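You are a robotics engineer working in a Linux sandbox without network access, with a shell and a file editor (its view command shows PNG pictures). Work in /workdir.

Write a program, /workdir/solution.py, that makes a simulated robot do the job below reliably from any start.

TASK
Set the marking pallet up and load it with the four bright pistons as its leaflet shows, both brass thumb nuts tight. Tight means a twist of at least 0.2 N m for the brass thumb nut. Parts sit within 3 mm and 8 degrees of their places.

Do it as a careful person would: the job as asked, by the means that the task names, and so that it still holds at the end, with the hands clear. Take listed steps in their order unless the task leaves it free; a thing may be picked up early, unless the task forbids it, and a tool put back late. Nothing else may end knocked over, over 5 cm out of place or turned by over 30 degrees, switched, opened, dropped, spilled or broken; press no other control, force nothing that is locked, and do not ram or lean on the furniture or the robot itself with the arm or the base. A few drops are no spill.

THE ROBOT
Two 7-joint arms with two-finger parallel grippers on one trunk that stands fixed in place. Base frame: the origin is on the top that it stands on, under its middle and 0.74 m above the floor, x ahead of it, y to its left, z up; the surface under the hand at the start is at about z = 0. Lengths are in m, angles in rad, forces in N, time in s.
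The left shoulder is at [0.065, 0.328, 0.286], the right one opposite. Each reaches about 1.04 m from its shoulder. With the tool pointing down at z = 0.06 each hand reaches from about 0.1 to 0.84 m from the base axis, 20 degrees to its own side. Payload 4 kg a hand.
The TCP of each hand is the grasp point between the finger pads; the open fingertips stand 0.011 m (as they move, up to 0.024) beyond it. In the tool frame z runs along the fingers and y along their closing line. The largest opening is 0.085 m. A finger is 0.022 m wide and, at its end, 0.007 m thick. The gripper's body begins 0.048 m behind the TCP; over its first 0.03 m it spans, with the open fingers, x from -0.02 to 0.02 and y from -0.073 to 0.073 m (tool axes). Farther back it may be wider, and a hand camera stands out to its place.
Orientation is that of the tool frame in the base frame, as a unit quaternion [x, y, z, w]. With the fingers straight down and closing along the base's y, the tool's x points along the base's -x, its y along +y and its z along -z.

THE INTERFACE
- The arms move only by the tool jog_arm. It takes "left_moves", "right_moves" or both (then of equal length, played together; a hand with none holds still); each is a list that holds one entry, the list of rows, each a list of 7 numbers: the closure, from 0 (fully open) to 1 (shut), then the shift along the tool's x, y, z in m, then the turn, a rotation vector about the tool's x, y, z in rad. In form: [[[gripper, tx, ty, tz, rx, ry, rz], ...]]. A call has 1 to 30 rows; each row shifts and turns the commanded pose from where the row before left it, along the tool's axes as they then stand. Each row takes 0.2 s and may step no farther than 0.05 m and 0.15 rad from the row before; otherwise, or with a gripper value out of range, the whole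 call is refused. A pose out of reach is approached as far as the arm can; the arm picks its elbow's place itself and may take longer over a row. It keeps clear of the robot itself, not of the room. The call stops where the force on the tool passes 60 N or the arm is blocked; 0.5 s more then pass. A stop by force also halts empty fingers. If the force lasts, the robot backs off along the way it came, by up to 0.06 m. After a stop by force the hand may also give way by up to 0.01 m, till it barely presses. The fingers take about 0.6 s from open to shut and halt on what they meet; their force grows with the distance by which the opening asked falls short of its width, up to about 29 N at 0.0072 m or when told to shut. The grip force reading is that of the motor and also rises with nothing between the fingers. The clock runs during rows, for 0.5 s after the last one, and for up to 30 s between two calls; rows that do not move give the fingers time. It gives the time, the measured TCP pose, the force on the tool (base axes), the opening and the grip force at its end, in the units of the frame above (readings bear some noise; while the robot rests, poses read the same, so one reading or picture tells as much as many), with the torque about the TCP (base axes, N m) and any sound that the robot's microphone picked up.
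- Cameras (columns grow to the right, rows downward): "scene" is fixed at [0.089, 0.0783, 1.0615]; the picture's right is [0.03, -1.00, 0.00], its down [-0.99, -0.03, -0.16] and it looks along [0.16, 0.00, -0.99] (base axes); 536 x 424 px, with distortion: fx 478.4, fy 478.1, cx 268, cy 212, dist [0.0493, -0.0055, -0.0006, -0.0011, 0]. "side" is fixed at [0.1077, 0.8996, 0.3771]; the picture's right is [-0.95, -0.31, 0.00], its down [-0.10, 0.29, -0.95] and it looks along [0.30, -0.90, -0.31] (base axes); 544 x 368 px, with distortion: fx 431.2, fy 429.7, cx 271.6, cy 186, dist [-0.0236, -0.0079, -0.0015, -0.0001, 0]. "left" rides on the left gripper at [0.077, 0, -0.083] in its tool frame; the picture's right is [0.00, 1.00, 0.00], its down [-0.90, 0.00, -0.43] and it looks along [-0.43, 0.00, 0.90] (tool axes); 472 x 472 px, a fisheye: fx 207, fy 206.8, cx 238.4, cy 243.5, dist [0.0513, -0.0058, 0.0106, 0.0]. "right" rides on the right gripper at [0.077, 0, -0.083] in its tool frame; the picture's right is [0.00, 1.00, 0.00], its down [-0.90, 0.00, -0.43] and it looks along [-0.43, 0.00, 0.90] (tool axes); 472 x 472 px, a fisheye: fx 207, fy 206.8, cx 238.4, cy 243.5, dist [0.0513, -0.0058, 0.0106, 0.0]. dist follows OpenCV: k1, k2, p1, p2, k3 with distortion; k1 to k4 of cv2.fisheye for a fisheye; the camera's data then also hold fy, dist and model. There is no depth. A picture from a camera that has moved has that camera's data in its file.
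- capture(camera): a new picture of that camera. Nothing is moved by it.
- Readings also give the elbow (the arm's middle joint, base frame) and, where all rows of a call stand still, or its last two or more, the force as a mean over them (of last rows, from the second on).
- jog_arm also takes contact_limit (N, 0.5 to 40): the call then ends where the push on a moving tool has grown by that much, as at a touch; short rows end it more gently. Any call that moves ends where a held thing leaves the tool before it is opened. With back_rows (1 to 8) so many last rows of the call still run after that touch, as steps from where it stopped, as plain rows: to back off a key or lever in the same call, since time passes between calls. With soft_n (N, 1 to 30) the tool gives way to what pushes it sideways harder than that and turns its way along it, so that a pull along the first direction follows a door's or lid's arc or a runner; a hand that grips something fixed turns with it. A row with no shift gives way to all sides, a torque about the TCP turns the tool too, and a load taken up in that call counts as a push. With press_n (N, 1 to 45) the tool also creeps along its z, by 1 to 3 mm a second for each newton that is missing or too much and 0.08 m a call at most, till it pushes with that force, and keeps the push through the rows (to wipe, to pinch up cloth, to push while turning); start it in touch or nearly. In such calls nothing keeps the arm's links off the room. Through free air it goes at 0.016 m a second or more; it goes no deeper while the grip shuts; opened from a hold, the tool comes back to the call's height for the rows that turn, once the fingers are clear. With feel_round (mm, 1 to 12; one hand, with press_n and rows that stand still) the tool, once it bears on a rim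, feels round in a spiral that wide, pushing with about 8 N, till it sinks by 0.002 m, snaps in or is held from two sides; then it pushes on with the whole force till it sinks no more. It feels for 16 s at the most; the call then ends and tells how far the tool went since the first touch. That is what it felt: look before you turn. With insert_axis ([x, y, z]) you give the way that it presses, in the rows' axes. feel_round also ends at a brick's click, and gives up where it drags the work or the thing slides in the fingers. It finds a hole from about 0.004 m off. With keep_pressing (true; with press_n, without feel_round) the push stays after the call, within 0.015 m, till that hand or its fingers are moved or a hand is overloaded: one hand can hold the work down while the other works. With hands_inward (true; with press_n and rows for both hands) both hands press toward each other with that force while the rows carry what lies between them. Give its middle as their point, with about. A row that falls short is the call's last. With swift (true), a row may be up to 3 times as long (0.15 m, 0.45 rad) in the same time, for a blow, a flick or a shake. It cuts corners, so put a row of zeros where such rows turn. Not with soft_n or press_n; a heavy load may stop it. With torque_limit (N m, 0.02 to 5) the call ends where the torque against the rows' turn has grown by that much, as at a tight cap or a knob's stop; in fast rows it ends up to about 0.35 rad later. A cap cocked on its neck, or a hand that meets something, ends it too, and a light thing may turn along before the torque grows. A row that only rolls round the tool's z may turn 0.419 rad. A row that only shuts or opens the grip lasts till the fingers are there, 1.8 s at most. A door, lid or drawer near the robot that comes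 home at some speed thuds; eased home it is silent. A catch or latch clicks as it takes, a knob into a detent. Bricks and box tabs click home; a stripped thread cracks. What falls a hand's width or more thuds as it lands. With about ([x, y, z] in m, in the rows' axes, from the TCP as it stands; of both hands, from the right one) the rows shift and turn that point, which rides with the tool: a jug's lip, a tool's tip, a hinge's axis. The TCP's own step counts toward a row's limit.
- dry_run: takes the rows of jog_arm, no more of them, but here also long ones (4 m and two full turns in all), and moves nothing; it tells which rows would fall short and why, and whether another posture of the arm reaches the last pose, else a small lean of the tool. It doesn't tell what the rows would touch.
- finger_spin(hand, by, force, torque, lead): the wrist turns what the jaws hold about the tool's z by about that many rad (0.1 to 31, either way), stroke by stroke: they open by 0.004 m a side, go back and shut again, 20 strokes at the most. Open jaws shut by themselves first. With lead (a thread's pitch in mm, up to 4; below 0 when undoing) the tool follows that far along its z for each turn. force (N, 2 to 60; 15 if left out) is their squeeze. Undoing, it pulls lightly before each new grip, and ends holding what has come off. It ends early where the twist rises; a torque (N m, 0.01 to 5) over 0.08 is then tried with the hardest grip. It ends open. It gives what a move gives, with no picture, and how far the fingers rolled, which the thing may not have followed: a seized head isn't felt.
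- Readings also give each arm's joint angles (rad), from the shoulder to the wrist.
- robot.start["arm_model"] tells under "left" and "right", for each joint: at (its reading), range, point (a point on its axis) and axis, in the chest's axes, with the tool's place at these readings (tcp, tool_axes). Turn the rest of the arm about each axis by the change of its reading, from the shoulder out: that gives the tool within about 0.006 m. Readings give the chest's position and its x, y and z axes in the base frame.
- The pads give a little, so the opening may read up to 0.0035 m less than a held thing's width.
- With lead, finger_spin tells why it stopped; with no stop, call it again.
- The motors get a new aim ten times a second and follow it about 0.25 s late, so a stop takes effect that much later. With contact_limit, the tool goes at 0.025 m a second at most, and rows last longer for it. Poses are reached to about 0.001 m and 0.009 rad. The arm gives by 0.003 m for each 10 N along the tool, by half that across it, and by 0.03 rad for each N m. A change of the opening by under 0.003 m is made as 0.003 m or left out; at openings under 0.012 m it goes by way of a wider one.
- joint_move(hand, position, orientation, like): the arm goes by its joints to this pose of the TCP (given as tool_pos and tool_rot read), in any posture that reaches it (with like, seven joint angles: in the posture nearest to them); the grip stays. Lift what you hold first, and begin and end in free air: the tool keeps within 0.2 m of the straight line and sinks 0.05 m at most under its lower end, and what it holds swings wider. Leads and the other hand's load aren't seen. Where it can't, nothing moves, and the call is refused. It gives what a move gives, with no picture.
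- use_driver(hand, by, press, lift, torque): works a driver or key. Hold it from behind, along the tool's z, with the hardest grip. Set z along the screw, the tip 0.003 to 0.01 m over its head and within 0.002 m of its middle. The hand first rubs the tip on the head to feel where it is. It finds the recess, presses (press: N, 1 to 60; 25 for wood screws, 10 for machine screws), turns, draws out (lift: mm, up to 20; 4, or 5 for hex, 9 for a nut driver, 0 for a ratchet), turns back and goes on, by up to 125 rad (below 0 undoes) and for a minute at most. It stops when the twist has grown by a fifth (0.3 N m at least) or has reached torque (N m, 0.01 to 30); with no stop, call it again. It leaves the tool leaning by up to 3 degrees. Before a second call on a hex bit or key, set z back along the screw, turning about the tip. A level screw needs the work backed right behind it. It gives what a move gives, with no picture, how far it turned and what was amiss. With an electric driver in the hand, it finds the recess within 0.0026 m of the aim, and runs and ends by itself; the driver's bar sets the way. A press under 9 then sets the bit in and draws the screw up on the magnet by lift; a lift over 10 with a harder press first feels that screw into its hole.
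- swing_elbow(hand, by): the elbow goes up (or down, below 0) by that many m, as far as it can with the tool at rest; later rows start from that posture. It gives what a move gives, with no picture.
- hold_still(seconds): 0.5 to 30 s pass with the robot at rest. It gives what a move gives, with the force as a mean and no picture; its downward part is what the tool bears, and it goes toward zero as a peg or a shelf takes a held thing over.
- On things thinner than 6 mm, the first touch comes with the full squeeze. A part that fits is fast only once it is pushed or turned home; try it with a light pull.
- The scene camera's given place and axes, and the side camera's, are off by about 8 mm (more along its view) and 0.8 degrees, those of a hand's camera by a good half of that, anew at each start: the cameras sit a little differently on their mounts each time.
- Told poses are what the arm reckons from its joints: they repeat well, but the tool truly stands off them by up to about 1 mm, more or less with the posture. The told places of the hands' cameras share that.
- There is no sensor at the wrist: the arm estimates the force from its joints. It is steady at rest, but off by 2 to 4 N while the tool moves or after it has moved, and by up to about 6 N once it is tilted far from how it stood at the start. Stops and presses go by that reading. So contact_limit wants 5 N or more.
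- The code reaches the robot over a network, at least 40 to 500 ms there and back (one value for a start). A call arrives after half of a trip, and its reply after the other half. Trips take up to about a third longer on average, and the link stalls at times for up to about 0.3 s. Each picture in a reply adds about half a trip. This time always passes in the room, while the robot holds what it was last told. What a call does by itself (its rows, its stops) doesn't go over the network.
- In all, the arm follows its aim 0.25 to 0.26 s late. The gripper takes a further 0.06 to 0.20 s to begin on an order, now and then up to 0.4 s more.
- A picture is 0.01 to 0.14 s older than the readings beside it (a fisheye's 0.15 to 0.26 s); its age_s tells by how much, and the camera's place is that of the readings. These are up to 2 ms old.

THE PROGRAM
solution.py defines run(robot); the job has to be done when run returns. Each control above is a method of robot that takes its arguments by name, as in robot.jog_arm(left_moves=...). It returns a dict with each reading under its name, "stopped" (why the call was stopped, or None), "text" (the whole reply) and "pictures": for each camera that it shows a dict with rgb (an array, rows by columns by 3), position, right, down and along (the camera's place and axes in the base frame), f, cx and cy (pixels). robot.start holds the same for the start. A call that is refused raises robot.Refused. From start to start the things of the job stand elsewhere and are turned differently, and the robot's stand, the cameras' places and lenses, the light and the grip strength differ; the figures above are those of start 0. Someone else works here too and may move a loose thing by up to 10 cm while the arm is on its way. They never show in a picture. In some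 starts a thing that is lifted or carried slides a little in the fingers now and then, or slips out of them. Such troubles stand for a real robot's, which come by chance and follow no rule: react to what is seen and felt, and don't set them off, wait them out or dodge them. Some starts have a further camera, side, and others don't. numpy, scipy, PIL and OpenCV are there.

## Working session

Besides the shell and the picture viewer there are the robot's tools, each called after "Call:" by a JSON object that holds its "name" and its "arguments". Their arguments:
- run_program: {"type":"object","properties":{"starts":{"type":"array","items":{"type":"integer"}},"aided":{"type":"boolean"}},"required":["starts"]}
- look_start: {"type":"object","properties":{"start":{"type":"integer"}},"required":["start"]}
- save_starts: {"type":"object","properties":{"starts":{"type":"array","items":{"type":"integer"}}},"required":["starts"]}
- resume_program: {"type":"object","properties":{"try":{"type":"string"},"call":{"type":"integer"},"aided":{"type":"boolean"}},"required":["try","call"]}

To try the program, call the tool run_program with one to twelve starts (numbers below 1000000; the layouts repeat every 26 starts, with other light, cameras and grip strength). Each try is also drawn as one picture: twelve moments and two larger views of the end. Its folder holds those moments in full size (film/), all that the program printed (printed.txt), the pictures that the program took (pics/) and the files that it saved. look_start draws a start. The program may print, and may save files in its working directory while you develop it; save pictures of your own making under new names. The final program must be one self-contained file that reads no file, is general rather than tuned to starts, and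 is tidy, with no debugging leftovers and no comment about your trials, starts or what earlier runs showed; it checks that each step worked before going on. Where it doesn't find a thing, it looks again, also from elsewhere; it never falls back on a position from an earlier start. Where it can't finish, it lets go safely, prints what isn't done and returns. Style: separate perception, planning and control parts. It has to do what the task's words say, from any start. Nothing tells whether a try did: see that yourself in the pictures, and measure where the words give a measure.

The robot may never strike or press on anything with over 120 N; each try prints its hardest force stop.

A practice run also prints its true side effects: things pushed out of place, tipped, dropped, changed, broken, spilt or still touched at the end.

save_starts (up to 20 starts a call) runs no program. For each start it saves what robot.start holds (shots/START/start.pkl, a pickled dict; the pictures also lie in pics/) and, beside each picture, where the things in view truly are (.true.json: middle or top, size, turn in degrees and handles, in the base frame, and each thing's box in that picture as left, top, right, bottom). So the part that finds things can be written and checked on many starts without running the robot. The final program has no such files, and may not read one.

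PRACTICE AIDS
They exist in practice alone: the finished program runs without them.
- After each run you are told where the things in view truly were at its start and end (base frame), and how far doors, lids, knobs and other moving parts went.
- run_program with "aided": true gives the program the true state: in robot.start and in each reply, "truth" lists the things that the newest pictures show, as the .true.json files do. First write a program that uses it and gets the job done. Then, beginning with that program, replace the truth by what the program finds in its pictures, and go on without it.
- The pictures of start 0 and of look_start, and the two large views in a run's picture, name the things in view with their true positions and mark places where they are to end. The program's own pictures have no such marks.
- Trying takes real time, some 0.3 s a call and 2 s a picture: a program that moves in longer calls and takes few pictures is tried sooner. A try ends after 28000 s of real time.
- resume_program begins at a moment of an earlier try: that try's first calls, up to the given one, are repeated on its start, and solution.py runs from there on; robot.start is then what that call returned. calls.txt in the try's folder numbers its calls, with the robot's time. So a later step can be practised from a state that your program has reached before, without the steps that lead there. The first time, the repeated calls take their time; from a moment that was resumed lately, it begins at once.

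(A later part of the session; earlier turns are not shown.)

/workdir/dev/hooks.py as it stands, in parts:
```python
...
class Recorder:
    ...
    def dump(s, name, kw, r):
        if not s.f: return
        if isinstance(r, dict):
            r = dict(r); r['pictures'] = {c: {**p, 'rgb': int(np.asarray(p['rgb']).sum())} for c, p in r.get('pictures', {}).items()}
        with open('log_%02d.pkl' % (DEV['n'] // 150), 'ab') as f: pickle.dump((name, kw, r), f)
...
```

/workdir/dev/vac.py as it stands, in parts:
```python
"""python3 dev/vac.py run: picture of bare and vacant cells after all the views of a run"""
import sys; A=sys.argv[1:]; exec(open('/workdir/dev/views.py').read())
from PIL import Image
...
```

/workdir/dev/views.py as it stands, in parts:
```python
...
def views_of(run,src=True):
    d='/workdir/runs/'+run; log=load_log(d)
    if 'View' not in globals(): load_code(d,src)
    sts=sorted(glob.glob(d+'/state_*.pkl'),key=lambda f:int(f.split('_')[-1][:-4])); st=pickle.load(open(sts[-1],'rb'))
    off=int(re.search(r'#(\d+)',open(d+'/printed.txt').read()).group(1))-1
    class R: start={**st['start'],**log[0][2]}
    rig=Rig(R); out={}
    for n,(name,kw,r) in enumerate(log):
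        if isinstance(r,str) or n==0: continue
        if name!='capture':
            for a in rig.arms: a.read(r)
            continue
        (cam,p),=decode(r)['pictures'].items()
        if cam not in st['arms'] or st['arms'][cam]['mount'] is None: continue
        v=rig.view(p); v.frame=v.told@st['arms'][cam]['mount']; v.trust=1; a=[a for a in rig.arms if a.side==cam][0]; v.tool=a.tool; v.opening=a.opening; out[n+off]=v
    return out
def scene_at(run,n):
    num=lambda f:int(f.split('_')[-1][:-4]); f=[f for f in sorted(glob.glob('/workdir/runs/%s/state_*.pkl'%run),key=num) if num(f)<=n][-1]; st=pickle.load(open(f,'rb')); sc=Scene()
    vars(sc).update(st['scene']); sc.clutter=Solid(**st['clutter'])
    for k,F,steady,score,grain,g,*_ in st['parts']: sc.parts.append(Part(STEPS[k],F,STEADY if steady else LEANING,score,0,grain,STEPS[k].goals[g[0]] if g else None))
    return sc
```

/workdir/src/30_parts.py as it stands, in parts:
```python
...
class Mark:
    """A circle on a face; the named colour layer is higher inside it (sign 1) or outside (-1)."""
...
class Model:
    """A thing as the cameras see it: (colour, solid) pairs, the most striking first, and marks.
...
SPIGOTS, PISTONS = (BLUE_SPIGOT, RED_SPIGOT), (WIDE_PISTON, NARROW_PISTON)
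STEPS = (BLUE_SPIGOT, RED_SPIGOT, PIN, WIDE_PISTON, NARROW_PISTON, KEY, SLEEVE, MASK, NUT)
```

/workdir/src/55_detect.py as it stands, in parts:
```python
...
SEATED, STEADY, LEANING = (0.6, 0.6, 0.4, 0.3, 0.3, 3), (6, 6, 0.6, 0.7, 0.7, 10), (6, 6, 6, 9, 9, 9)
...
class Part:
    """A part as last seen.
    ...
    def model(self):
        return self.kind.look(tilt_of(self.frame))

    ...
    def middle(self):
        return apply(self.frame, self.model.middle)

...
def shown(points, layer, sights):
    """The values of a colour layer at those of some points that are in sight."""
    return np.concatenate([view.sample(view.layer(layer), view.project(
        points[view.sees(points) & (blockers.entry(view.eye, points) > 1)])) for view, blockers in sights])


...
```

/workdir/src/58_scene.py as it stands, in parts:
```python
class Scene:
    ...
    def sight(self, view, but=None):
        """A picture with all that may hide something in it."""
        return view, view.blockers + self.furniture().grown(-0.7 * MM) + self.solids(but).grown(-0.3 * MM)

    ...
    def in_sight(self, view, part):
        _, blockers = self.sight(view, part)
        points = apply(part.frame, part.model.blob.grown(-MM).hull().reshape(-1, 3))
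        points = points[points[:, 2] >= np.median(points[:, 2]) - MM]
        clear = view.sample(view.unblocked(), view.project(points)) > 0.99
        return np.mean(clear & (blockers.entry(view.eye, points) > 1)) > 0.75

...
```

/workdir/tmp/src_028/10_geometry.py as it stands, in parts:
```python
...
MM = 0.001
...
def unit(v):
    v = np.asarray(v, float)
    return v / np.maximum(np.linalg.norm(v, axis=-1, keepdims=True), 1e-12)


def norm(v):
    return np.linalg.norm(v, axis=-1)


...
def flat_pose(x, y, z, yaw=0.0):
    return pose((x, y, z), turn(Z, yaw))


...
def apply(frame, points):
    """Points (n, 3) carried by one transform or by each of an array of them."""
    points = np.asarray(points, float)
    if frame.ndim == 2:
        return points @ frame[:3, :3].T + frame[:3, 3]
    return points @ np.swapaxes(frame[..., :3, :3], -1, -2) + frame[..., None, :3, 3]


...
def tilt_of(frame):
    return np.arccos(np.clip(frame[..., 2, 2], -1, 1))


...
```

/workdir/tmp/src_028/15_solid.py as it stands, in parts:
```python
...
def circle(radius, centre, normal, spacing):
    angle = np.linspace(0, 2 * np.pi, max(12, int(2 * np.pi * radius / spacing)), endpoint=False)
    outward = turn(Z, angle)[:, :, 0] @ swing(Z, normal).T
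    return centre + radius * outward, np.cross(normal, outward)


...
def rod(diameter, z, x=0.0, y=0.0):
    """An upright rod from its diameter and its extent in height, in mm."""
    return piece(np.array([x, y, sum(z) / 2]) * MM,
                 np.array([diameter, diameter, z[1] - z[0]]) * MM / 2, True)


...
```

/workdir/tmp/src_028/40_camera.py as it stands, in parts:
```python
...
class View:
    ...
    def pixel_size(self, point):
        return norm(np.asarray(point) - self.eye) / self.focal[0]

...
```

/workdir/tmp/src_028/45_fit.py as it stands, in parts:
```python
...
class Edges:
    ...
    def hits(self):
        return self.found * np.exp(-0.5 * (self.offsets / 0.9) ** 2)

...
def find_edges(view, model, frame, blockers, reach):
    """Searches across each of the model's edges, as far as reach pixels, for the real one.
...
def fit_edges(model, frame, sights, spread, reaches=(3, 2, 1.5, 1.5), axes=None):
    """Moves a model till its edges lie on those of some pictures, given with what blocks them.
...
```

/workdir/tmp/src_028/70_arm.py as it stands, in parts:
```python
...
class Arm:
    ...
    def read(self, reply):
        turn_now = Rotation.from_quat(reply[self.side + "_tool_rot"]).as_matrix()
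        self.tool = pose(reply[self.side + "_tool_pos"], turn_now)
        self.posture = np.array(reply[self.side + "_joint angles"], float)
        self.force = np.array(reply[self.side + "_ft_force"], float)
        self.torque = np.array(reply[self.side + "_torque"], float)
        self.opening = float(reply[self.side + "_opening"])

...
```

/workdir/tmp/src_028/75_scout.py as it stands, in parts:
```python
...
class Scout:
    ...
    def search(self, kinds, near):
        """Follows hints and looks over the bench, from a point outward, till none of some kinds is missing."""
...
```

```bash
cd /workdir; python3 - <<'E'
import re,glob,collections
D=collections.defaultdict(list)
for f in sorted(glob.glob('runs/02[2-9]_*/printed.txt')):
    kind=None; last=None
    for l in open(f):
        m=re.match(r'== PICK (.*?) \(.*(goal|STAGE)',l)
        if m: kind=m.group(1) if m.group(2)=='goal' else None; last=[]
        if kind and "{'contact_limit': 8}" in l:
            e=re.search(r'e\[(.*?)\]',l).group(1).split(); last.append(round(float(e[2])-2,1))
        if kind and 'seated' in l and last:
            D[kind].append(last[0] if len(last)==1 else tuple(last)); last=[]
for k,v in D.items(): print(k,sorted(x for x in v if not isinstance(x,tuple)),[x for x in v if isinstance(x,tuple)])
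E
grep -n "slipped" -B12 -A75 runs/029_start60/printed.txt | cut -c1-200 | sed -n 1,100p
```

```text
blue spigot [-1.1, -0.8, -0.8, -0.8, -0.6, -0.5, -0.4, -0.3, -0.3, -0.3, -0.3, -0.3, -0.2, -0.2, 0.0, 0.1, 0.1, 0.1, 0.1, 0.1, 0.2, 0.2, 0.3, 0.3, 0.3, 0.5, 0.5, 0.5, 0.6, 0.6, 0.6, 0.7, 0.8, 0.8, 0.8, 0.9, 1.0, 1.0, 1.1, 1.1] [(8.2, -0.9), (8.8, -1.9)]
red spigot [-2.3, -1.1, -0.5, -0.4, -0.4, -0.3, -0.2, -0.2, -0.2, -0.2, -0.1, -0.1, 0.0, 0.0, 0.0, 0.1, 0.1, 0.1, 0.2, 0.2, 0.2, 0.2, 0.3, 0.3, 0.3, 0.3, 0.3, 0.4, 0.4, 0.4, 0.4, 0.6, 0.7, 0.7, 1.0] [(8.0, -2.1), (10.2, 1.0), (10.1, 0.0), (7.2, -2.0)]
index pin [-2.7, -2.3, -1.7, -1.0, -1.0, -1.0, -0.9, -0.8, -0.8, -0.7, -0.7, -0.7, -0.7, -0.6, -0.6, -0.5, -0.5, -0.4, -0.4, -0.3, -0.3, -0.3, -0.3, -0.3, -0.2, -0.2, -0.1, -0.1, -0.1, 0.0, 0.0, 0.0, 0.0, 0.0, 0.1, 0.2, 0.2, 0.2, 0.3, 0.4, 0.4, 0.4, 0.5, 0.5, 0.5, 0.6, 0.6, 0.6, 0.7, 0.8, 0.9, 1.0, 1.3, 1.4, 2.4, 3.6, 4.4] [(9.9, 0.2), (9.2, 2.3), (15.2, 9.3, 1.5), (15.1, -0.5), (15.6, 0.3), (10.4, 10.3, 0.2), (9.1, -0.9), (1.3, 1.3), (-0.5, -0.6), (-0.2, -0.2), (1.1, 1.1), (13.5, 6.7, 0.9), (-0.2, -0.2), (-0.4, -0.4), (10.3, 0.3), (-1.6, -1.6), (15.2, -0.9), (2.5, 2.5), (15.7, -0.3), (-0.3, -0.3), (16.1, -0.1)]
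wide piston [-0.5, -0.5, -0.4, -0.4, -0.2, -0.1, 0.0, 0.0, 0.0, 0.0, 0.0, 0.1, 0.1, 0.1, 0.2, 0.2, 0.2, 0.2, 0.2, 0.3, 0.3, 0.3, 0.4, 0.4, 0.4, 0.4, 0.4, 0.5, 0.5, 0.6, 0.7, 0.9, 0.9] [(12.6, -0.6), (18.4, 17.8, 15.4, 13.2, 13.2, 12.8, 12.8, 12.4, 12.2, 11.7, 11.4, 11.6, -2.5), (11.4, 0.2)]
narrow piston [-0.4, -0.3, -0.2, -0.1, -0.1, 0.0, 0.0, 0.1, 0.1, 0.1, 0.2, 0.2, 0.2, 0.3, 0.4, 0.4, 0.4, 0.4, 0.5, 0.5, 0.5, 0.5, 0.5, 0.5, 0.5, 0.5, 0.6, 0.6, 0.8, 0.9, 1.0, 1.1, 1.1, 1.1] []
key [-1.0, 0.1, 0.2, 0.2, 0.3, 0.5] [(12.2, -0.2), (12.9, 0.9), (13.1, 1.3), (11.4, -0.5), (12.2, 0.4), (12.1, 0.3), (12.3, 0.0), (12.2, -0.1)]
spacer sleeve [-1.0, -0.8, -0.8, -0.6, -0.6, -0.5, -0.4, 0.0, 0.2, 0.2, 0.9, 1.1, 1.3, 1.3, 1.6, 5.5] [(55.4, -0.4), (55.4, -0.5), (55.6, -0.1), (55.2, -0.7), (70.3, -1.6), (55.4, -0.6), (70.1, -1.4), (55.2, -0.3), (125.9, 16.9), (56.1, 0.1), (55.8, 0.5), (53.2, -1.8), (55.5, -0.3), (55.4, -0.1), (54.3, -1.5), (56.7, 0.7)]
mask plate [-0.1, 0.1, 0.2, 0.4, 0.5, 0.6, 0.8, 0.9, 1.0, 1.1, 1.9, 2.5, 2.7, 3.6] []
thumb nut [-0.6, -0.3, -0.2, -0.1, 0.0, 0.1, 0.1, 0.2, 0.2, 0.2, 0.3, 0.3, 0.4, 0.4, 0.4, 0.5, 0.6, 0.6, 0.6, 0.6, 0.7, 0.7, 0.9, 1.2, 1.6, 2.0] [(10.5, 1.9)]
482-     focus narrow piston (293.0 168.1 -0.0) yaw 86.4 tilt 0.0 sc 1.12 gr 0.97 S bore 3.9 d [ 0.   1.3 -0. ] r [ 0.  -0.  86.7]
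483-== PICK narrow piston (293.0 168.1 -0.0) yaw 86.4 tilt 0.0 sc 1.12 gr 0.97 S bore 3.9 left cost 0.4 pitch 8 grip 0 goal 0.6s
484-  #293 l joint  [305.  167.7 112.8] e F[-1.9 -0.4 -0.8] op 85.3 t 674 
485-  #294 l jog_a  [305.  167.6 112.8] e[ 0.3  0.3 -0.5] F[-1.9 -0.3 -0.8] op 70.5 t 675 
486-  #295 capture
487-     focus narrow piston (292.9 167.8 -0.0) yaw 84.2 tilt 0.0 sc 1.09 gr 0.84 S bore 3.8 d [-0.3  0.   0. ] r [ 0.  -0.  -2.2]
488-  #296 l jog_a  [305.  167.6 112.8] e[ 0.4  0.6 -0.5] F[-1.8 -0.4 -0.9] op 70.5 t 677 
489-  #297 l jog_a {'contact_limit': 9} [294.3 167.6  44. ] e[-0.6 -0.   0. ] F[ 0.  -0.3  1.2] op 70.5 t 680 
490-  #298 capture
491-     focus narrow piston (293.2 167.7 -0.0) yaw 84.6 tilt 0.0 sc 1.05 gr 0.56 S bore 2.4 d [-0.  -0.3  0. ] r [0.  0.  0.4]
492-  #299 l jog_a  [294.5 167.5  44.2] e[-0.4 -0.1  0.2] F[ 0.  -0.3  1.2] op 43.9 t 682 
493-  #300 l jog_a  [294.6 168.  111.4] e[ -0.3   0.4 -52.6] F[ 0.8  0.7 -0.7] op 0.0 t 684 stopped in row 6: the held thing left the tool; the commanded pose is now the measured one
494:the narrow piston slipped out of the fingers
495-== STATE 300 narrow piston
496-  #301 l joint  [369.5 187.7 136.9] e F[-1.7  1.2 -1.5] op 0.0 t 686 
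497-  #302 l jog_a  [369.2 187.7 136.8] e[ 0.2 -0.2 -0.2] F[-1.7  1.1 -1.5] op 84.8 t 687 
498-  #303 capture
499-     + narrow piston (284.9 181.6 21.7) yaw -157.0 tilt 90.0 sc 0.99 gr 0.97 S bore 0.0
500-== PICK narrow piston (284.9 181.6 21.7) yaw -157.0 tilt 90.0 sc 0.99 gr 0.97 S bore 0.0 left cost 13.1 pitch 72 grip 0 STAGE0 14.5s
501-  #304 l joint  [319.3 223.7 141.6] e F[ 0.1  0.3 -0.8] op 84.8 t 709 
502-  #305 l joint  [283.9 240.4 105.1] e F[ 0.6 -0.1 -2. ] op 84.8 t 716 
503-  #306 l jog_a  [283.9 240.5 105.1] e[-0.3  0.2 -0. ] F[ 1.6  0.  -2.1] op 52.8 t 717 
504-  #307 capture
505-     focus narrow piston (285.3 181.6 21.7) yaw -157.1 tilt 90.0 sc 1.02 gr 0.93 S bore 0.0 d [-0.3  0.  -0.2] r [-0.  -0.1  0. ]
506-  #308 l jog_a  [284.9 240.6 105.2] e[0.2 0.3 0.1] F[-0.1  0.5 -1.9] op 52.8 t 719 
507-  #309 l jog_a {'contact_limit': 9} [277.  213.6  41. ] e[-0.3 -0.1  0.2] F[ 0.2  1.2 -0.7] op 52.8 t 722 
508-  #310 capture
509-     - narrow piston (285.3 181.6 21.7) yaw -157.1 tilt 90.0 sc 1.02 gr 0.93 S bore 0.0
510-     focus narrow piston (285.3 181.6 21.7) yaw -157.1 tilt 90.0 sc 1.02 gr 0.93 S bore 0.0 d [ 0. -0.  0.] r [0. 0. 0.]
511-  #311 l jog_a  [284.2 240.4 105.2] e[-0.5  0.1  0.1] F[-0.8  0.4 -2.8] op 52.8 t 725 
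512-the narrow piston is not where it was seen
513-== STATE 311 narrow piston
514-== INSPECT
515-  #312 l joint  [334.5 250.1 149.4] e F[ 0.2 -0.3 -0.8] op 52.8 t 732 
516-  #313 l joint  [431.2 267.1 154.2] e F[-1.9  1.1 -0.9] op 52.8 t 739 
517-  #314 l jog_a  [431.2 267.1 154.1] e[ 0.   0.3 -0.2] F[-2.   1.  -0.9] op 84.8 t 740 
518-  #315 capture
519-  #316 l joint  [430.8 462.1 154.2] e F[-0.6 -0.3 -0.8] op 84.8 t 756 
520-  #317 l jog_a  [430.8 462.1 154.2] e[-0.4  0.  -0.1] F[-0.6 -0.3 -0.9] op 84.8 t 757 
521-  #318 capture
522-     pallet sup 0.95 n 295 d [-0.6  0.1  0.2] r [-0.1  0.1 -0. ]
523-     pallet sup 0.92 n 278 d [ 0.1  0.3 -0.5] r [-0.1 -0.   0. ]
524-     + narrow piston (284.3 181.4 21.7) yaw -157.4 tilt 90.0 sc 0.61 gr 1.14 S bore 0.0
525-  #319 l joint  [331.9 254.2 136.8] e F[-0.5  0.  -1.2] op 84.8 t 774 
526-  #320 l jog_a  [332.  254.1 136.9] e[ 0.2  0.2 -0.1] F[-0.4 -0.2 -1.4] op 84.8 t 775 
527-  #321 capture
528-== PICK narrow piston (285.1 180.9 21.7) yaw -155.8 tilt 90.0 sc 1.17 gr 0.95 S bore 0.0 left cost 18.3 pitch 72 grip 0 STAGE0 32.1s
529-  #322 l joint  [305.9 268.6 175. ] e F[-0.1  0.4 -2.1] op 84.8 t 809 
530-  #323 l joint  [283.2 240.1 104.9] e F[-0.1  0.  -0.9] op 84.8 t 820 
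531-  #324 l jog_a  [283.2 240.1 104.8] e[-0.   0.5 -0.3] F[ 0.   0.1 -1. ] op 52.8 t 821 
532-  #325 capture
533-     focus narrow piston (285.2 181.1 21.7) yaw -156.4 tilt 90.0 sc 1.05 gr 0.93 S bore 0.0 d [-0.2  0.   0.1] r [-0.  -0.5 -0. ]
534-  #326 l jog_a  [284.5 239.6 104.9] e[ 0.6 -0.2 -0.2] F[ 0.  -0.4 -0.9] op 52.8 t 824 
535-  #327 l jog_a {'contact_limit': 9} [276.9 213.   40.8] e[ 0.1 -0.1  0. ] F[0.1 1.4 0.9] op 52.8 t 827 
536-  #328 capture
537-     - narrow piston (285.2 181.1 21.7) yaw -156.4 tilt 90.0 sc 1.05 gr 0.93 S bore 0.0
538-     focus narrow piston (285.2 181.1 21.7) yaw -156.4 tilt 90.0 sc 1.05 gr 0.93 S bore 0.0 d [0. 0. 0.] r [0. 0. 0.]
539-  #329 l jog_a  [283.8 240.4 104.8] e[-0.1  0.6 -0.3] F[ 0.3 -0.1 -3.6] op 52.8 t 831 
540-the narrow piston is not where it was seen
541-== STATE 329 narrow piston
542-== INSPECT
543-  #330 l joint  [393.4 269.1 194.9] e F[-0.6  0.2 -1.5] op 52.8 t 844 
544-  #331 l joint  [431.  266.5 154.1] e F[-0.2  0.7  1.2] op 52.8 t 848 
545-  #332 l jog_a  [431.  266.6 154.2] e[-0.3 -0.4 -0.1] F[-0.4  0.7  1.2] op 84.8 t 849 
546-  #333 capture
547-  #334 l joint  [431.3 461.9 154.3] e F[-0.2 -0.7 -0.2] op 84.8 t 866 
548-  #335 l jog_a  [431.3 461.8 154.3] e[-0.  -0.5  0. ] F[-0.2 -0.7 -0.2] op 84.8 t 866 
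549-  #336 capture
550-     pallet sup 0.95 n 294 d [-0.3 -0.2  0.2] r [-0.1  0.1  0. ]
551-     pallet sup 0.93 n 278 d [ 0.1  0.6 -0.3] r [-0.1 -0.1 -0. ]
552-  #337 l joint  [331.4 252.9 137.2] e F[ 1.1  1.2 -0.4] op 84.8 t 884 
553-  #338 l jog_a  [331.4 252.9 137.1] e[-0.2 -0.2  0.1] F[ 1.3  1.2 -0.5] op 84.8 t 884 
554-  #339 capture
555-     + narrow piston (285.1 180.8 21.7) yaw -155.7 tilt 90.0 sc 1.08 gr 0.95 S bore 0.0
556-== PICK narrow piston (285.1 180.8 21.7) yaw -155.7 tilt 90.0 sc 1.08 gr 0.95 S bore 0.0 left cost 23.3 pitch 72 grip 0 STAGE0 39.6s
557-  #340 l joint  [305.9 267.9 175.1] e F[-0.3 -0.5 -2.5] op 84.8 t 919 
558-  #341 l joint  [282.6 239.4 104.9] e F[ 0.2  1.2 -1.6] op 84.8 t 930 
559-  #342 l jog_a  [282.6 239.4 104.9] e[-0.5 -0.1 -0.2] F[ 0.2  0.9 -1.7] op 52.8 t 931 
560-  #343 capture
561-     focus narrow piston (285.3 181.1 21.7) yaw -156.1 tilt 90.0 sc 1.06 gr 0.93 S bore 0.0 d [-0.3  0.   0.2] r [ 0.  -0.4  0. ]
562-  #344 l jog_a  [283.5 240.2 104.7] e[-0.2  0.4 -0.4] F[-0.6  1.  -1. ] op 52.8 t 933 
563-  #345 l jog_a {'contact_limit': 9} [276.4 213.4  41. ] e[-0.3  0.3  0.2] F[2.  0.  0.2] op 52.8 t 937 
564-  #346 capture
565-     - narrow piston (285.3 181.1 21.7) yaw -156.1 tilt 90.0 sc 1.06 gr 0.93 S bore 0.0
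566-     focus narrow piston (285.3 181.1 21.7) yaw -156.1 tilt 90.0 sc 1.06 gr 0.93 S bore 0.0 d [ 0.  0. -0.] r [0. 0. 0.]
567-  #347 l jog_a  [283.2 240.1 105.7] e[-0.5  0.3  0.6] F[-0.4 -2.2 -3.5] op 52.8 t 940 
568-the narrow piston is not where it was seen
569-== STATE 347 narrow piston
```

```bash
cd /workdir; cat dev/pic.py | head -30; python3 dev/pic.py 029_start60 307 310; grep -n "not where" -B14 runs/029_start59/printed.txt | cut -c1-200
```

```text
"""python3 dev/pic.py run call1 call2 ... [--crop x0 y0 x1 y1] -> tmp/p.png"""
import sys; exec(open('/workdir/dev/replay.py').read())
a=sys.argv[1:]; box=None
if '--crop' in a: i=a.index('--crop'); box=[int(v) for v in a[i+1:i+5]]; a=a[:i]
d='/workdir/runs/'+a[0]; log=load_log(d); import re
off=0
m=re.search(r'#(\d+)',open(d+'/printed.txt').read()); off=int(m.group(1))-1
ims=[]
for n in a[1:]:
    name,kw,r=log[int(n)-off]; im=cv2.imread(PICS[list(r['pictures'].values())[0]['rgb']])
    if box: im=im[box[1]:box[3],box[0]:box[2]]
    s=(1500//min(len(a)-1,3) if len(a)>2 else 900)/im.shape[1]; im=cv2.resize(im,None,fx=s,fy=s,interpolation=cv2.INTER_CUBIC)
    im=(255*(im/255.)**.75).astype(np.uint8); cv2.putText(im,n,(5,22),0,.7,(0,0,255),2); ims.append(im)
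c=min(3,len(ims))
while len(ims)%c: ims.append(0*ims[0])
cv2.imwrite('/workdir/tmp/p.png',np.vstack([np.hstack(ims[i:i+c]) for i in range(0,len(ims),c)]))
396-  #239 l jog_a  [328.9  30.4  93.3] e[-0.8 -0.4  0.1] F[ 0.3 -0.1 -0.2] op 52.0 t 515 
397-  #240 l jog_a {'contact_limit': 8} [329.1  30.1  73.4] e[-0.6 -0.7  2.2] F[0.1 1.4 2.5] op 52.0 t 517 
398-  #241 l jog_a  [329.   30.1  73.3] e[-0.7 -0.7  2.1] F[ 0.5  1.  -1.3] op 61.2 t 519 
399-  #242 l jog_a  [329.   30.6 121.2] e[-0.7 -0.2  0. ] F[ 0.3  1.  -1.3] op 61.2 t 520 
400-  #243 capture
401-     seated wide piston (327.0 30.1 23.6) yaw -88.7 tilt 0.1 sc 0.81 gr 0.94 S bore 0.0 vs release d [ 0.3 -0.5 -0.4] r [-0.1  0.1  0. ] vs goal d [-0.3  0.5 -0.4] r [ 0.1 -0.1  0. ]
402-     pallet sup 0.94 n 264 d [-0.1  0.2  0.1] r [-0. -0. -0.]
403-  #244 l jog_a  [328.8  30.7 169.4] e[-0.9 -0.1  0. ] F[ 0.6  0.2 -0.2] op 61.2 t 522 
404-== STATE 244 wide piston
405-== PICK wide piston (97.1 25.1 0.0) yaw -5.9 tilt 0.0 sc 1.03 gr 0.84 S bore 1.7 left cost 2.1 pitch 8 grip 0 goal 4.1s
406-  #245 l joint  [108.1  26.7 119. ] e F[ 1.3 -0.6 -0.2] op 61.2 t 528 
407-  #246 l jog_a  [108.   26.8 118.8] e[-0.4 -0.1 -0.2] F[ 1.4 -0.8 -0.2] op 77.9 t 529 
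408-  #247 capture
409-     focus wide piston (97.1 25.1 45.9) yaw 22.3 tilt 180.0 sc 0.70 gr 0.86 S bore 0.0 d [ 0.1  0.  45.9] r [179.7   9.5   0. ]
410:the wide piston is not where it was seen
--
459-  #279 l jog_a  [362.9 166.4 154.5] e[-0.  -0.3  0.2] F[ 1.   0.5 -0.9] op 84.7 t 625 
460-  #280 capture
461-     pallet sup 0.96 n 310 d [-0.5  0.8 -0.3] r [0.1 0.1 0.1]
462-     pallet sup 0.95 n 294 d [-0.1 -0.  -0.3] r [ 0.1 -0.1  0.1]
463-  #281 l joint  [419.8 157.9 136.8] e F[-0.4  1.1 -0.5] op 84.7 t 636 
464-  #282 l jog_a  [419.8 157.9 137. ] e[-0.1 -0.2  0. ] F[-0.5  1.1 -0.5] op 84.7 t 637 
465-  #283 capture
466-     + wide piston (440.7 129.3 25.7) yaw 0.8 tilt 90.0 sc 1.18 gr 0.97 S bore 0.0
467-== PICK wide piston (440.7 129.3 25.7) yaw 0.8 tilt 90.0 sc 1.18 gr 0.97 S bore 0.0 left cost 6.1 pitch 50 grip 0 STAGE0 6.8s
468-  #284 l joint  [441.7  36.8  91.3] e F[-0.4  1.7  1.8] op 84.7 t 649 
469-  #285 l jog_a  [441.6  36.9  91.4] e[-0.4 -0.3 -0. ] F[-0.4  1.6  1.7] op 77.9 t 650 
470-  #286 capture
471-     - wide piston (440.7 129.3 25.7) yaw 0.8 tilt 90.0 sc 1.18 gr 0.97 S bore 0.0
472-     focus wide piston (440.7 129.3 25.7) yaw 0.8 tilt 90.0 sc 1.18 gr 0.97 S bore 0.0 d [0. 0. 0.] r [0. 0. 0.]
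473:the wide piston is not where it was seen
```

View /workdir/tmp/p.png

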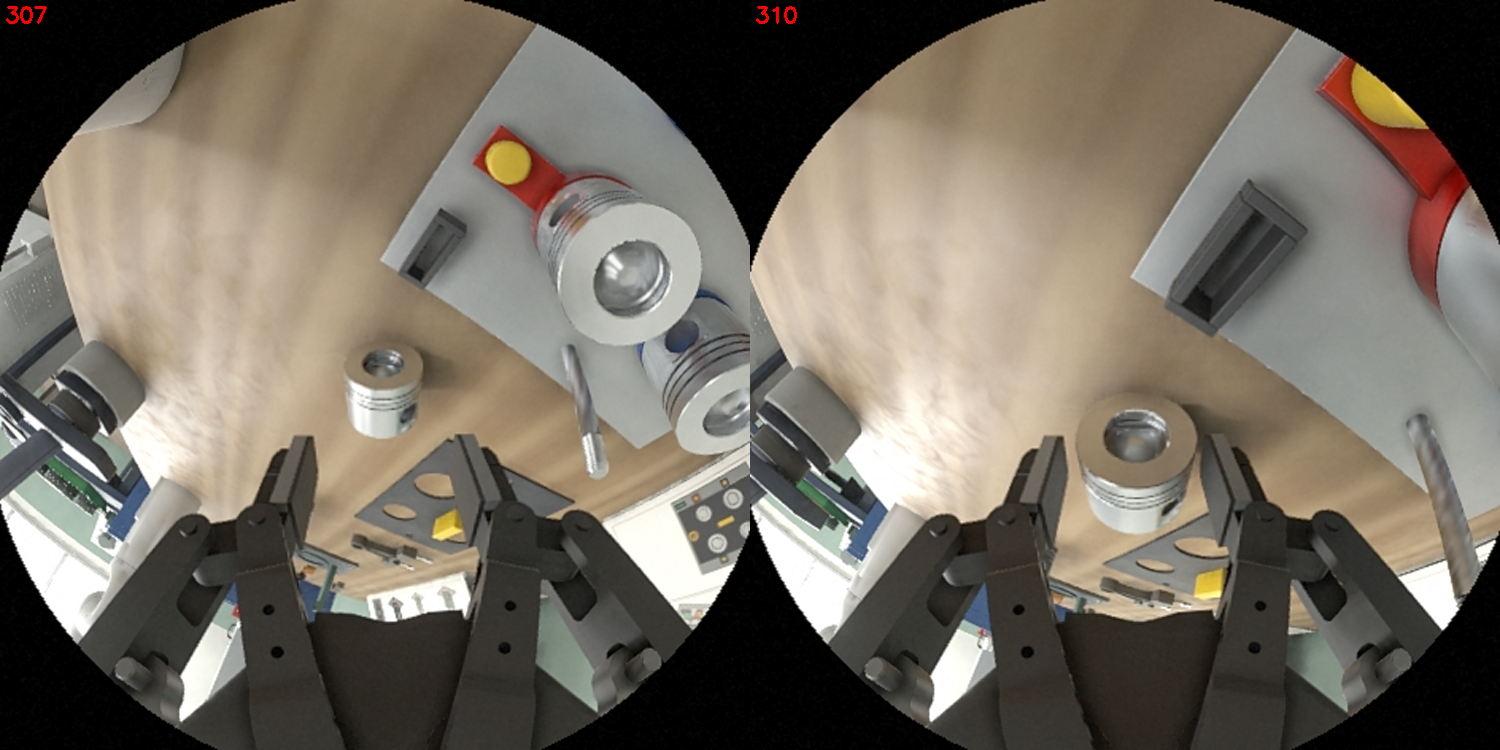

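```bash
cd /workdir; python3 dev/pic.py 029_start59 247 286; sed -n 405,460p runs/029_start59/printed.txt | grep -v "^  #" | cut -c1-200
```

```text
== PICK wide piston (97.1 25.1 0.0) yaw -5.9 tilt 0.0 sc 1.03 gr 0.84 S bore 1.7 left cost 2.1 pitch 8 grip 0 goal 4.1s
     focus wide piston (97.1 25.1 45.9) yaw 22.3 tilt 180.0 sc 0.70 gr 0.86 S bore 0.0 d [ 0.1  0.  45.9] r [179.7   9.5   0. ]
the wide piston is not where it was seen
== STATE 247 wide piston
== INSPECT
     pallet sup 0.96 n 309 d [-0.1  0.  -0.3] r [0.1 0.1 0. ]
     pallet sup 0.95 n 294 d [ 0.1 -0.  -0.2] r [ 0.  -0.1  0.1]
== PICK wide piston (97.1 25.1 45.9) yaw 22.3 tilt 180.0 sc 0.70 gr 0.86 S bore 0.0 left cost 11.1 pitch 135 grip 0 STAGE90 110.8s
     focus wide piston (97.2 25.1 45.9) yaw 6.9 tilt 180.0 sc 0.91 gr 0.76 S bore 0.0 d [ 0.1 -0.  -0. ] r [-0. -0.  0.]
     focus wide piston (97.3 25.1 45.9) yaw 4.1 tilt 180.0 sc 0.93 gr 0.46 S bore 0.0 d [0.1 0.  0. ] r [-0.  -0.  -0.5]
== PUT (440.0 84.1 25.7) yaw -75.3 tilt 90.0 cost 8.1
     held sup 0.89 n 37 shift [-0.1  0.2 -0.4] rot [ 0.7 -0.1  0.7]
     pallet sup 0.93 n 161 d [ 0.9 -0.7 -0.2] r [ 0.  -0.  -0.1]
     held sup 0.90 n 37 shift [-0.4 -0.1  0.1] rot [ 0. -0.  0.]
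     pallet sup 0.87 n 93 d [-1.6 -0.5 -0.1] r [-0.  -0.  -0.1]
     seated wide piston (441.2 83.0 26.2) yaw -74.3 tilt 90.1 sc 0.83 gr 0.55 L bore 0.0 vs release d [ 0.5  1.3 -0.8] r [ 0.9 -0.2  0. ] vs goal 
     - wide piston (441.2 83.0 26.2) yaw -74.3 tilt 90.1 sc 0.83 gr 0.55 L bore 0.0
     focus wide piston (441.2 83.0 26.2) yaw -74.3 tilt 90.1 sc 0.83 gr 0.55 L bore 0.0 d [0. 0. 0.] r [0. 0. 0.]
== STATE 274 wide piston
== INSPECT
```

View /workdir/tmp/p.png

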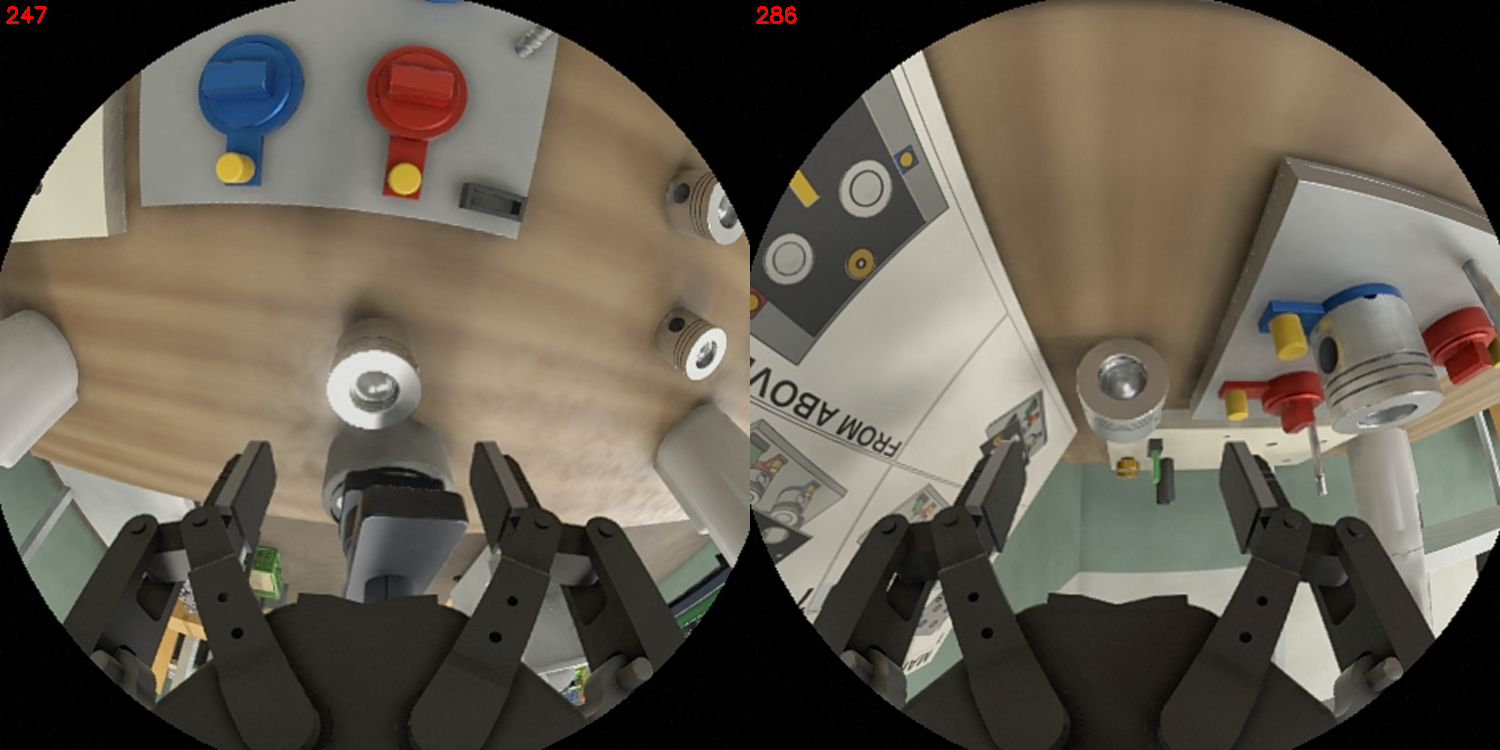

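```bash
cd /workdir; cat > dev/pstat.py <<'E'
"""features of standing pistons in all views of some runs"""
import sys; A=sys.argv[1:]; exec(open('/workdir/dev/views.py').read())
rows=[]
def ring_support(view,blk,frame,kind,d,layer):
    h=kind.model.middle[2]/MM
    m=Model([("silver",rod(.1,(h-.2,h-.1)))],[Mark(d,(0,0,h),layer)])
    e=find_edges(view,m,frame,blk,1.5); k=e.weights==1
    return e.hits()[k].sum()/(k.sum()+3)
def feats(sc,v,p,F):
    k=p.kind; s=sc.sight(v,p); ring=apply(F,circle(.38*k.width,k.model.middle,Z,3*MM)[0]); sh=shown(ring,'shade',[s])
    if len(sh)<20: return None
    w=k.width/MM
    return (v.pixel_size(p.middle)/MM,np.degrees(np.arccos(unit(v.eye-p.middle)[2])),np.ptp(np.percentile(sh,[10,90])),np.ptp(np.percentile(sh,[25,75])),ring_support(v,s[1],F,k,27.5*w/52,None),ring_support(v,s[1],F,k,w-6,'shade'))
for run_ in A:
    extra=None
    if ':' in run_: run_,extra=run_.split(':'); extra=[float(x) for x in extra.split(',')]
    with contextlib.redirect_stdout(io.StringIO()): V=views_of(run_)
    n0=int(sorted(glob.glob('/workdir/runs/'+run_+'/state_*.pkl'))[0][-7:-4])
    for n,v in V.items():
        sc=scene_at(run_,max(n,n0))
        if extra:
            if not extra[3]<=n<=extra[4]: continue
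            P=[Part(STEPS[int(extra[0])],flat_pose(extra[1]*MM,extra[2]*MM,0),STEADY)]; sc.parts=[p for p in sc.parts if norm(p.middle-P[0].middle)>.03]
        else: P=[p for p in sc.parts if p.kind in PISTONS and p.goal is None and tilt_of(p.frame)<.1]
        for p in P:
            if v.pixel_size(p.middle)>2.3*MM or not sc.in_sight(v,p): continue
            f=fit_edges(p.kind.model,p.frame,[sc.sight(v,p)],(3,3,.3,.1,.1,1),(4,3,2,1.5))
            if f.support<(.3 if extra else .55): continue
            r=feats(sc,v,p,f.frame)
            if r: rows.append((run_,n,bool(extra),*r,f.support))
pickle.dump(rows,open('/workdir/tmp/pstat_%s.pkl'%A[0].replace(':','_')[:14],'wb'))
E
grep -n "piston" runs/028_start36/printed.txt | grep "PICK\|DROP\|slipped\|seated" | cut -c1-170 | head -20; grep -n "piston" runs/028_start38/printed.txt | grep "PICK\|DROP\|slipped" | cut -c1-170 | head; ls tmp/*.py tmp/*.pkl | head -40
```

```text
553:== PICK wide piston (205.3 29.2 -0.0) yaw -16.1 tilt 0.0 sc 0.93 gr 2.03 S bore 2.3 left cost 0.6 pitch 8 grip 0 goal 0.7s
566:== DROP wide piston (205.7 32.3 93.2) yaw -21.2 tilt 4.1
569:the wide piston slipped out of the fingers
599:== PICK wide piston (149.7 183.4 -0.0) yaw 1.0 tilt 0.0 sc 1.09 gr 1.07 S bore 3.0 left cost 1.4 pitch 15 grip 0 goal 1.2s
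626:     seated wide piston (416.3 312.9 23.9) yaw 87.1 tilt 0.6 sc 0.75 gr 0.87 S bore 0.0 vs release d [-0.1  0.1 -0.1] r [ 0.3  0.5 -0. ] vs goal d [-0.1  0.1 -0.1] r 
1344:== PICK wide piston (196.5 -112.1 0.0) yaw -56.5 tilt 0.0 sc 0.55 gr 1.29 S bore 1.1 left cost 1.0 pitch 8 grip 0 goal 0.9s
1443:     seated wide piston (149.3 720.2 -5.1) yaw -19.5 tilt 0.2 sc 0.52 gr 0.89 S bore 0.0 vs release d [-0.3  1.   1.5] r [ 0.1 -0.1  0. ] vs goal 
1662:== PICK wide piston (-53.4 261.6 -0.0) yaw 10.4 tilt 0.0 sc 0.57 gr 1.90 S bore 0.2 left cost 3.5 pitch 22 grip 0 goal 3.8s
1797:== PICK narrow piston (271.8 136.1 -0.0) yaw 80.4 tilt 0.0 sc 1.11 gr 0.93 S bore 5.6 left cost 0.7 pitch 8 grip 0 goal 1.0s
1810:== DROP narrow piston (285.3 167.9 99.9) yaw 74.3 tilt 5.4
1813:the narrow piston slipped out of the fingers
1819:== PICK narrow piston (252.0 150.5 21.7) yaw 149.9 tilt 90.0 sc 0.99 gr 0.94 S bore 0.0 left cost 6.3 pitch 50 grip 0 STAGE0 5.7s
1847:     seated narrow piston (299.5 120.9 0.2) yaw -60.0 tilt 0.1 sc 0.98 gr 0.70 S bore 0.0 vs release d [ 0.   0.4 -0.3] r [-0.8  0.3  0.1] vs goal 
1855:== PICK narrow piston (217.5 297.9 -0.0) yaw 84.7 tilt 0.0 sc 1.05 gr 0.93 S bore 3.3 left cost 1.4 pitch 22 grip 0 goal 1.3s
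1883:     seated narrow piston (337.0 316.5 31.1) yaw 87.1 tilt 0.2 sc 0.98 gr 0.82 S bore 0.0 vs release d [-0.6 -0.5  0.1] r [0.1 0.1 0. ] vs goal d [0.6 0.5 0.1] r [-0
1887:== PICK narrow piston (299.5 121.0 0.2) yaw -111.9 tilt 0.1 sc 0.88 gr 0.61 S bore 2.6 left cost 0.4 pitch 8 grip 0 goal 0.2s
1914:     seated narrow piston (420.3 393.0 30.7) yaw -92.9 tilt 0.4 sc 0.82 gr 0.86 S bore 0.0 vs release d [-0.1 -0.2 -0.3] r [-0.4 -0.   0. ] vs goal d [ 0.1  0.2 -0.3
587:== PICK wide piston (221.5 25.9 -0.0) yaw 20.0 tilt 0.0 sc 1.02 gr 0.96 S bore 6.5 left cost 0.6 pitch 8 grip 0 goal 0.7s
600:== DROP wide piston (217.7 24.7 111.4) yaw 19.4 tilt 1.8
603:the wide piston slipped out of the fingers
609:== PICK wide piston (145.5 154.1 0.0) yaw 26.0 tilt 0.0 sc 0.97 gr 0.94 S bore 0.7 left cost 0.8 pitch 15 grip 0 goal 1.1s
655:== PICK wide piston (218.0 32.2 0.0) yaw 25.1 tilt 0.0 sc 1.05 gr 1.00 S bore 1.8 left cost 0.8 pitch 15 grip 0 goal 0.8s
696:== PICK narrow piston (136.2 57.5 -0.0) yaw -7.9 tilt 0.0 sc 1.08 gr 0.80 S bore 4.5 left cost 1.2 pitch 8 grip 0 goal 2.6s
709:== DROP narrow piston (161.5 90.2 94.3) yaw -6.2 tilt 2.6
712:the narrow piston slipped out of the fingers
718:== PICK narrow piston (237.1 130.3 -0.0) yaw 4.9 tilt 0.0 sc 1.09 gr 0.98 S bore 7.7 left cost 0.4 pitch 8 grip 0 goal 0.3s
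754:== PICK narrow piston (161.7 90.3 0.0) yaw -6.5 tilt 0.0 sc 1.05 gr 1.00 S bore 1.2 left cost 0.8 pitch 15 grip 0 goal 0.9s
tmp/a.py
tmp/b.py
tmp/cal.py
tmp/cal0R.pkl
tmp/cal10L.pkl
tmp/cal2.py
tmp/col.py
tmp/d.py
tmp/e.py
tmp/ed.py
tmp/exp.py
tmp/ff.py
tmp/jm.pkl
tmp/layouts.pkl
tmp/leaf.py
tmp/obs12.pkl
tmp/obs16.pkl
tmp/obs17.pkl
tmp/pal12.pkl
tmp/pal16.pkl
tmp/pin4.pkl
tmp/r.py
tmp/room.py
tmp/room2.py
tmp/seat.py
tmp/t.py
tmp/t1.py
tmp/t2.py
tmp/t3.py
tmp/v1.py
tmp/v2.py
tmp/v3.py
tmp/v4.py
tmp/z.py
tmp/z2.py
```

```bash
cd /workdir; sed -n 569,598p runs/028_start36/printed.txt | grep "piston\|capture" | cut -c1-130 | head -14; sed -n 1340,1365p runs/028_start36/printed.txt | grep "piston\|capture" | cut -c1-130; grep -n "DROP narrow" -A400 runs/028_start38/printed.txt | grep "slipped\|narrow.*tilt 0.0\|capture" | cut -c1-130 | head -5; grep -n "DROP narrow" runs/028_start38/printed.txt; grep -n "DROP narrow" -A3000 runs/028_start38/printed.txt | grep "DROP\|PICK\|found no" | cut -c1-130 | head -8; grep -l "piston_score\|side_darkness" tmp/*.py; cat tmp/v4.py | head -30
```

```text
the wide piston slipped out of the fingers
== STATE 351 wide piston
  #354 capture
  #357 capture
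     + wide piston (344.6 -265.0 -0.0) yaw 0.5 tilt 0.0 sc 0.73 gr 1.67 S bore 0.0
  #360 capture
     - wide piston (344.6 -265.0 -0.0) yaw 0.5 tilt 0.0 sc 0.73 gr 1.67 S bore 0.0
     focus wide piston (344.6 -265.0 -0.0) yaw 0.5 tilt 0.0 sc 0.73 gr 1.67 S bore 0.0 d [0. 0. 0.] r [0. 0. 0.]
  #364 capture
  #367 capture
     + wide piston (196.4 -112.7 0.0) yaw 0.9 tilt 0.0 sc 0.62 gr 1.34 S bore -0.5
  #370 capture
     focus wide piston (196.7 -112.4 0.0) yaw 0.2 tilt 0.0 sc 0.91 gr 0.80 S bore -0.6 d [0.3 0.3 0. ] r [ 0.   0.  -0.7]
  #954 capture
== PICK wide piston (196.5 -112.1 0.0) yaw -56.5 tilt 0.0 sc 0.55 gr 1.29 S bore 1.1 left cost 1.0 pitch 8 grip 0 goal 0.9s
  #957 capture
     focus wide piston (196.4 -112.7 0.0) yaw -59.6 tilt 0.0 sc 0.83 gr 0.81 S bore -0.7 d [ 0.5 -0.4  0. ] r [-0.  -0.  -3.1]
  #960 capture
     focus wide piston (196.6 -112.6 0.0) yaw -60.9 tilt 0.0 sc 0.56 gr 0.52 S bore -1.7 d [0.  0.2 0. ] r [-0.  -0.  -1.3]
  #966 capture
  #969 capture
712-the narrow piston slipped out of the fingers
716-  #457 capture
717-     + narrow piston (161.7 90.2 0.0) yaw -0.0 tilt 0.0 sc 0.96 gr 0.89 S bore 0.0
718-== PICK narrow piston (237.1 130.3 -0.0) yaw 4.9 tilt 0.0 sc 1.09 gr 0.98 S bore 7.7 left cost 0.4 pitch 8 grip 0 goal 0.3s
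721-  #460 capture
709:== DROP narrow piston (161.5 90.2 94.3) yaw -6.2 tilt 2.6
709:== DROP narrow piston (161.5 90.2 94.3) yaw -6.2 tilt 2.6
718-== PICK narrow piston (237.1 130.3 -0.0) yaw 4.9 tilt 0.0 sc 1.09 gr 0.98 S bore 7.7 left cost 0.4 pitch 8 grip 0 goal 0.3s
754-== PICK narrow piston (161.7 90.3 0.0) yaw -6.5 tilt 0.0 sc 1.05 gr 1.00 S bore 1.2 left cost 0.8 pitch 15 grip 0 goal 0.9s
779-== PICK narrow piston (185.0 78.2 0.0) yaw -13.1 tilt 0.0 sc 1.09 gr 1.00 S bore 2.3 left cost 0.7 pitch 15 grip 0 goal 0.8s
1027-found no narrow piston
1324-found no narrow piston
1724-found no narrow piston
1804-== PICK key (410.2 492.5 20.0) yaw 90.1 tilt 0.0 sc 0.93 gr 0.91 S left cost 2.2 pitch 15 grip 0 goal 1.8s
exec(open('dev/lib.py').read())
mount,_=pickle.load(open('tmp/cal10L.pkl','rb')); mount2,_=pickle.load(open('tmp/cal0R.pkl','rb'))
W=[rec(f'runs/006_start0/palR_{k}.pkl') for k in range(7)]
mount2,f2=calibrate([(v,v.hand) for v in W],flat_pose(.34,.066,.018,np.radians(-91))); pickle.dump((mount2,f2.frame),open('tmp/cal0R.pkl','wb'))
def S(d,mo,*names):
    out=[]
    for n in names:
        v=rec(f'runs/{d}/{n}.pkl'); v.frame=v.told@mo; out.append((v,v.hand))
    return out
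ims=[]
def run(name,make,x0,obs,free=None,n=2):
    print(name); x=dims(make,x0,obs,free,6); m=make(x)
    for o in obs: print('  ',show(o[0]))
    for o in obs:
        for v,b in o[1][:n]: ims.append(overlay(v,m,o[0],b,n=450))
    return x
def mask(p):
    t,big,small,hd,hl,ht,top=p
    mk=[Mark(big if x*y>0 else small,(x,y,t),'slate',-1,spacing=3) for x,y in SEATS]+[Mark(hd,(x,0,t),'slate',-1) for x in STUDS]
    return Model('slate',block((-102,102),(-72,72),(0,t)),block((-hl/2,hl/2),(-ht/2,ht/2),(t,top)),mk,spacing=3)
run('mask',mask,[3,44,36,10,40,12,25],[[flat_pose(.457,.0,0,0),[],(3,3,.01,.1,.1,5)]][:0]+[[flat_pose(.434,.077,0,np.radians(-103)),S('007_start10',mount,'palL_0','palL_1','palL_3','wide_hover','narrow_hover'),(3,3,.01,.1,.1,5)],[flat_pose(.493,-.264,0,np.radians(-175)),S('006_start0',mount2,'mask0','palR_0','palR_6'),(3,3,.01,.1,.1,5)]],n=2)
def spig(col):
    def make(p):
        D,h,d2,h2,bl,bt,top,tw,tl,th,hd=p
        return Model(col,rod(D,(0,h))+rod(d2,(h,h2))+block((-bl/2,bl/2),(-bt/2,bt/2),(h2,top))+block((-tw/2,tw/2),(-tl,-15),(0,th)),marks=[Mark(hd,(0,-42,th),col,-1)],spacing=1.5)
    return make
c=lambda x,y,a:flat_pose(x,y,.010,np.radians(a))@pose((0,.013,0))
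run('blue',spig('blue'),[52,6,45,10,28,14.8,24,18,52,5,7],[[c(.152,.417,65),S('007_start10',mount,'palL_0','palL_3','palL_2','palL_1'),(3,3,.01,1,1,10)],[c(.144,.119,-123),S('006_start0',mount2,'palR_6','palR_2','palR_4','palR_1'),(3,3,.01,1,1,10)]],n=2)
for n in ('blue_hover','blue_open','blue_held'): ims.append(cv2.resize(rec(f'runs/007_start10/{n}.pkl').rgb[...,::-1].astype(np.uint8),(450,450)))
ims.append(cv2.resize(rec(f'runs/006_start0/mask1.pkl').rgb[...,::-1].astype(np.uint8),(450,450)))
```

```bash
cd /workdir; grep -n "PICK narrow piston (185" -A14 runs/028_start38/printed.txt | cut -c1-150 | tail -6; grep -n "piston (1[0-9][0-9].* tilt 0.0\|piston (\(.\|..\)\.. " runs/028_start38/printed.txt | sed -n 1,200p | awk -F: '$1>790' | cut -c1-120 | head -5; grep -h "narrow" runs/028_start38/*.txt | grep "at the end" | head -1 | cut -c1-50; ls runs/028_start38 | head -8; grep -o "at the end.*" runs/028_start38/*.txt | grep -o "narrow bright piston[^;]*" 
```

```text
788-  #505 l jog_a  [184.3  74.3  43.5] e[-0.  -0.2 -0.1] F[ 3.8 -1.4  0.9] op 44.0 t 1316 
789-  #506 l jog_a  [184.1  74.7 164.4] e[-0.2  0.2  0.8] F[ 1.8 -1.1  0.3] op 28.3 t 1318 heard: thud | stopped in row 9: the held thing left the too
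790-the narrow piston slipped out of the fingers
791-== STATE 506 narrow piston
792-  #507 l joint  [250.5  35.7 136.7] e F[3.1 0.  0.1] op 0.0 t 1325 
793-  #508 l jog_a  [250.5  35.7 136.7] e[-0.3 -0.5 -0.3] F[3.2 0.  0.2] op 85.1 t 1327 
799:     + narrow piston (46.9 56.9 9.7) yaw -24.2 tilt 100.2 sc 0.56 gr 1.32 L bore 0.0
817:     + narrow piston (68.0 703.1 21.7) yaw 179.9 tilt 90.0 sc 0.56 gr 2.06 S bore 0.0
849:     - narrow piston (68.0 703.1 21.7) yaw 179.9 tilt 90.0 sc 0.56 gr 2.06 S bore 0.0
988:     + narrow piston (41.6 689.8 38.6) yaw 133.9 tilt 121.1 sc 0.54 gr 2.06 L bore 0.0
999:     - narrow piston (41.6 689.8 38.6) yaw 133.9 tilt 121.1 sc 0.54 gr 2.06 L bore 0.0
calls.txt
film
film.png
log_00.pkl
log_01.pkl
log_02.pkl
log_03.pkl
log_04.pkl
```

```bash
cd /workdir; grep -l "028_start38" tmp/*.py dev/*.py; grep -h "028_start3[68]" tmp/*.py | cut -c1-250 | head; python3 dev/pic.py 028_start38 509
```

```text
tmp/t2.py
for name,n,k in [(('028_start37',180,BLUE_SPIGOT),('028_start38',1390,KEY),('025_start1',560,KEY))[int(i)] for i in ARGV]:
```

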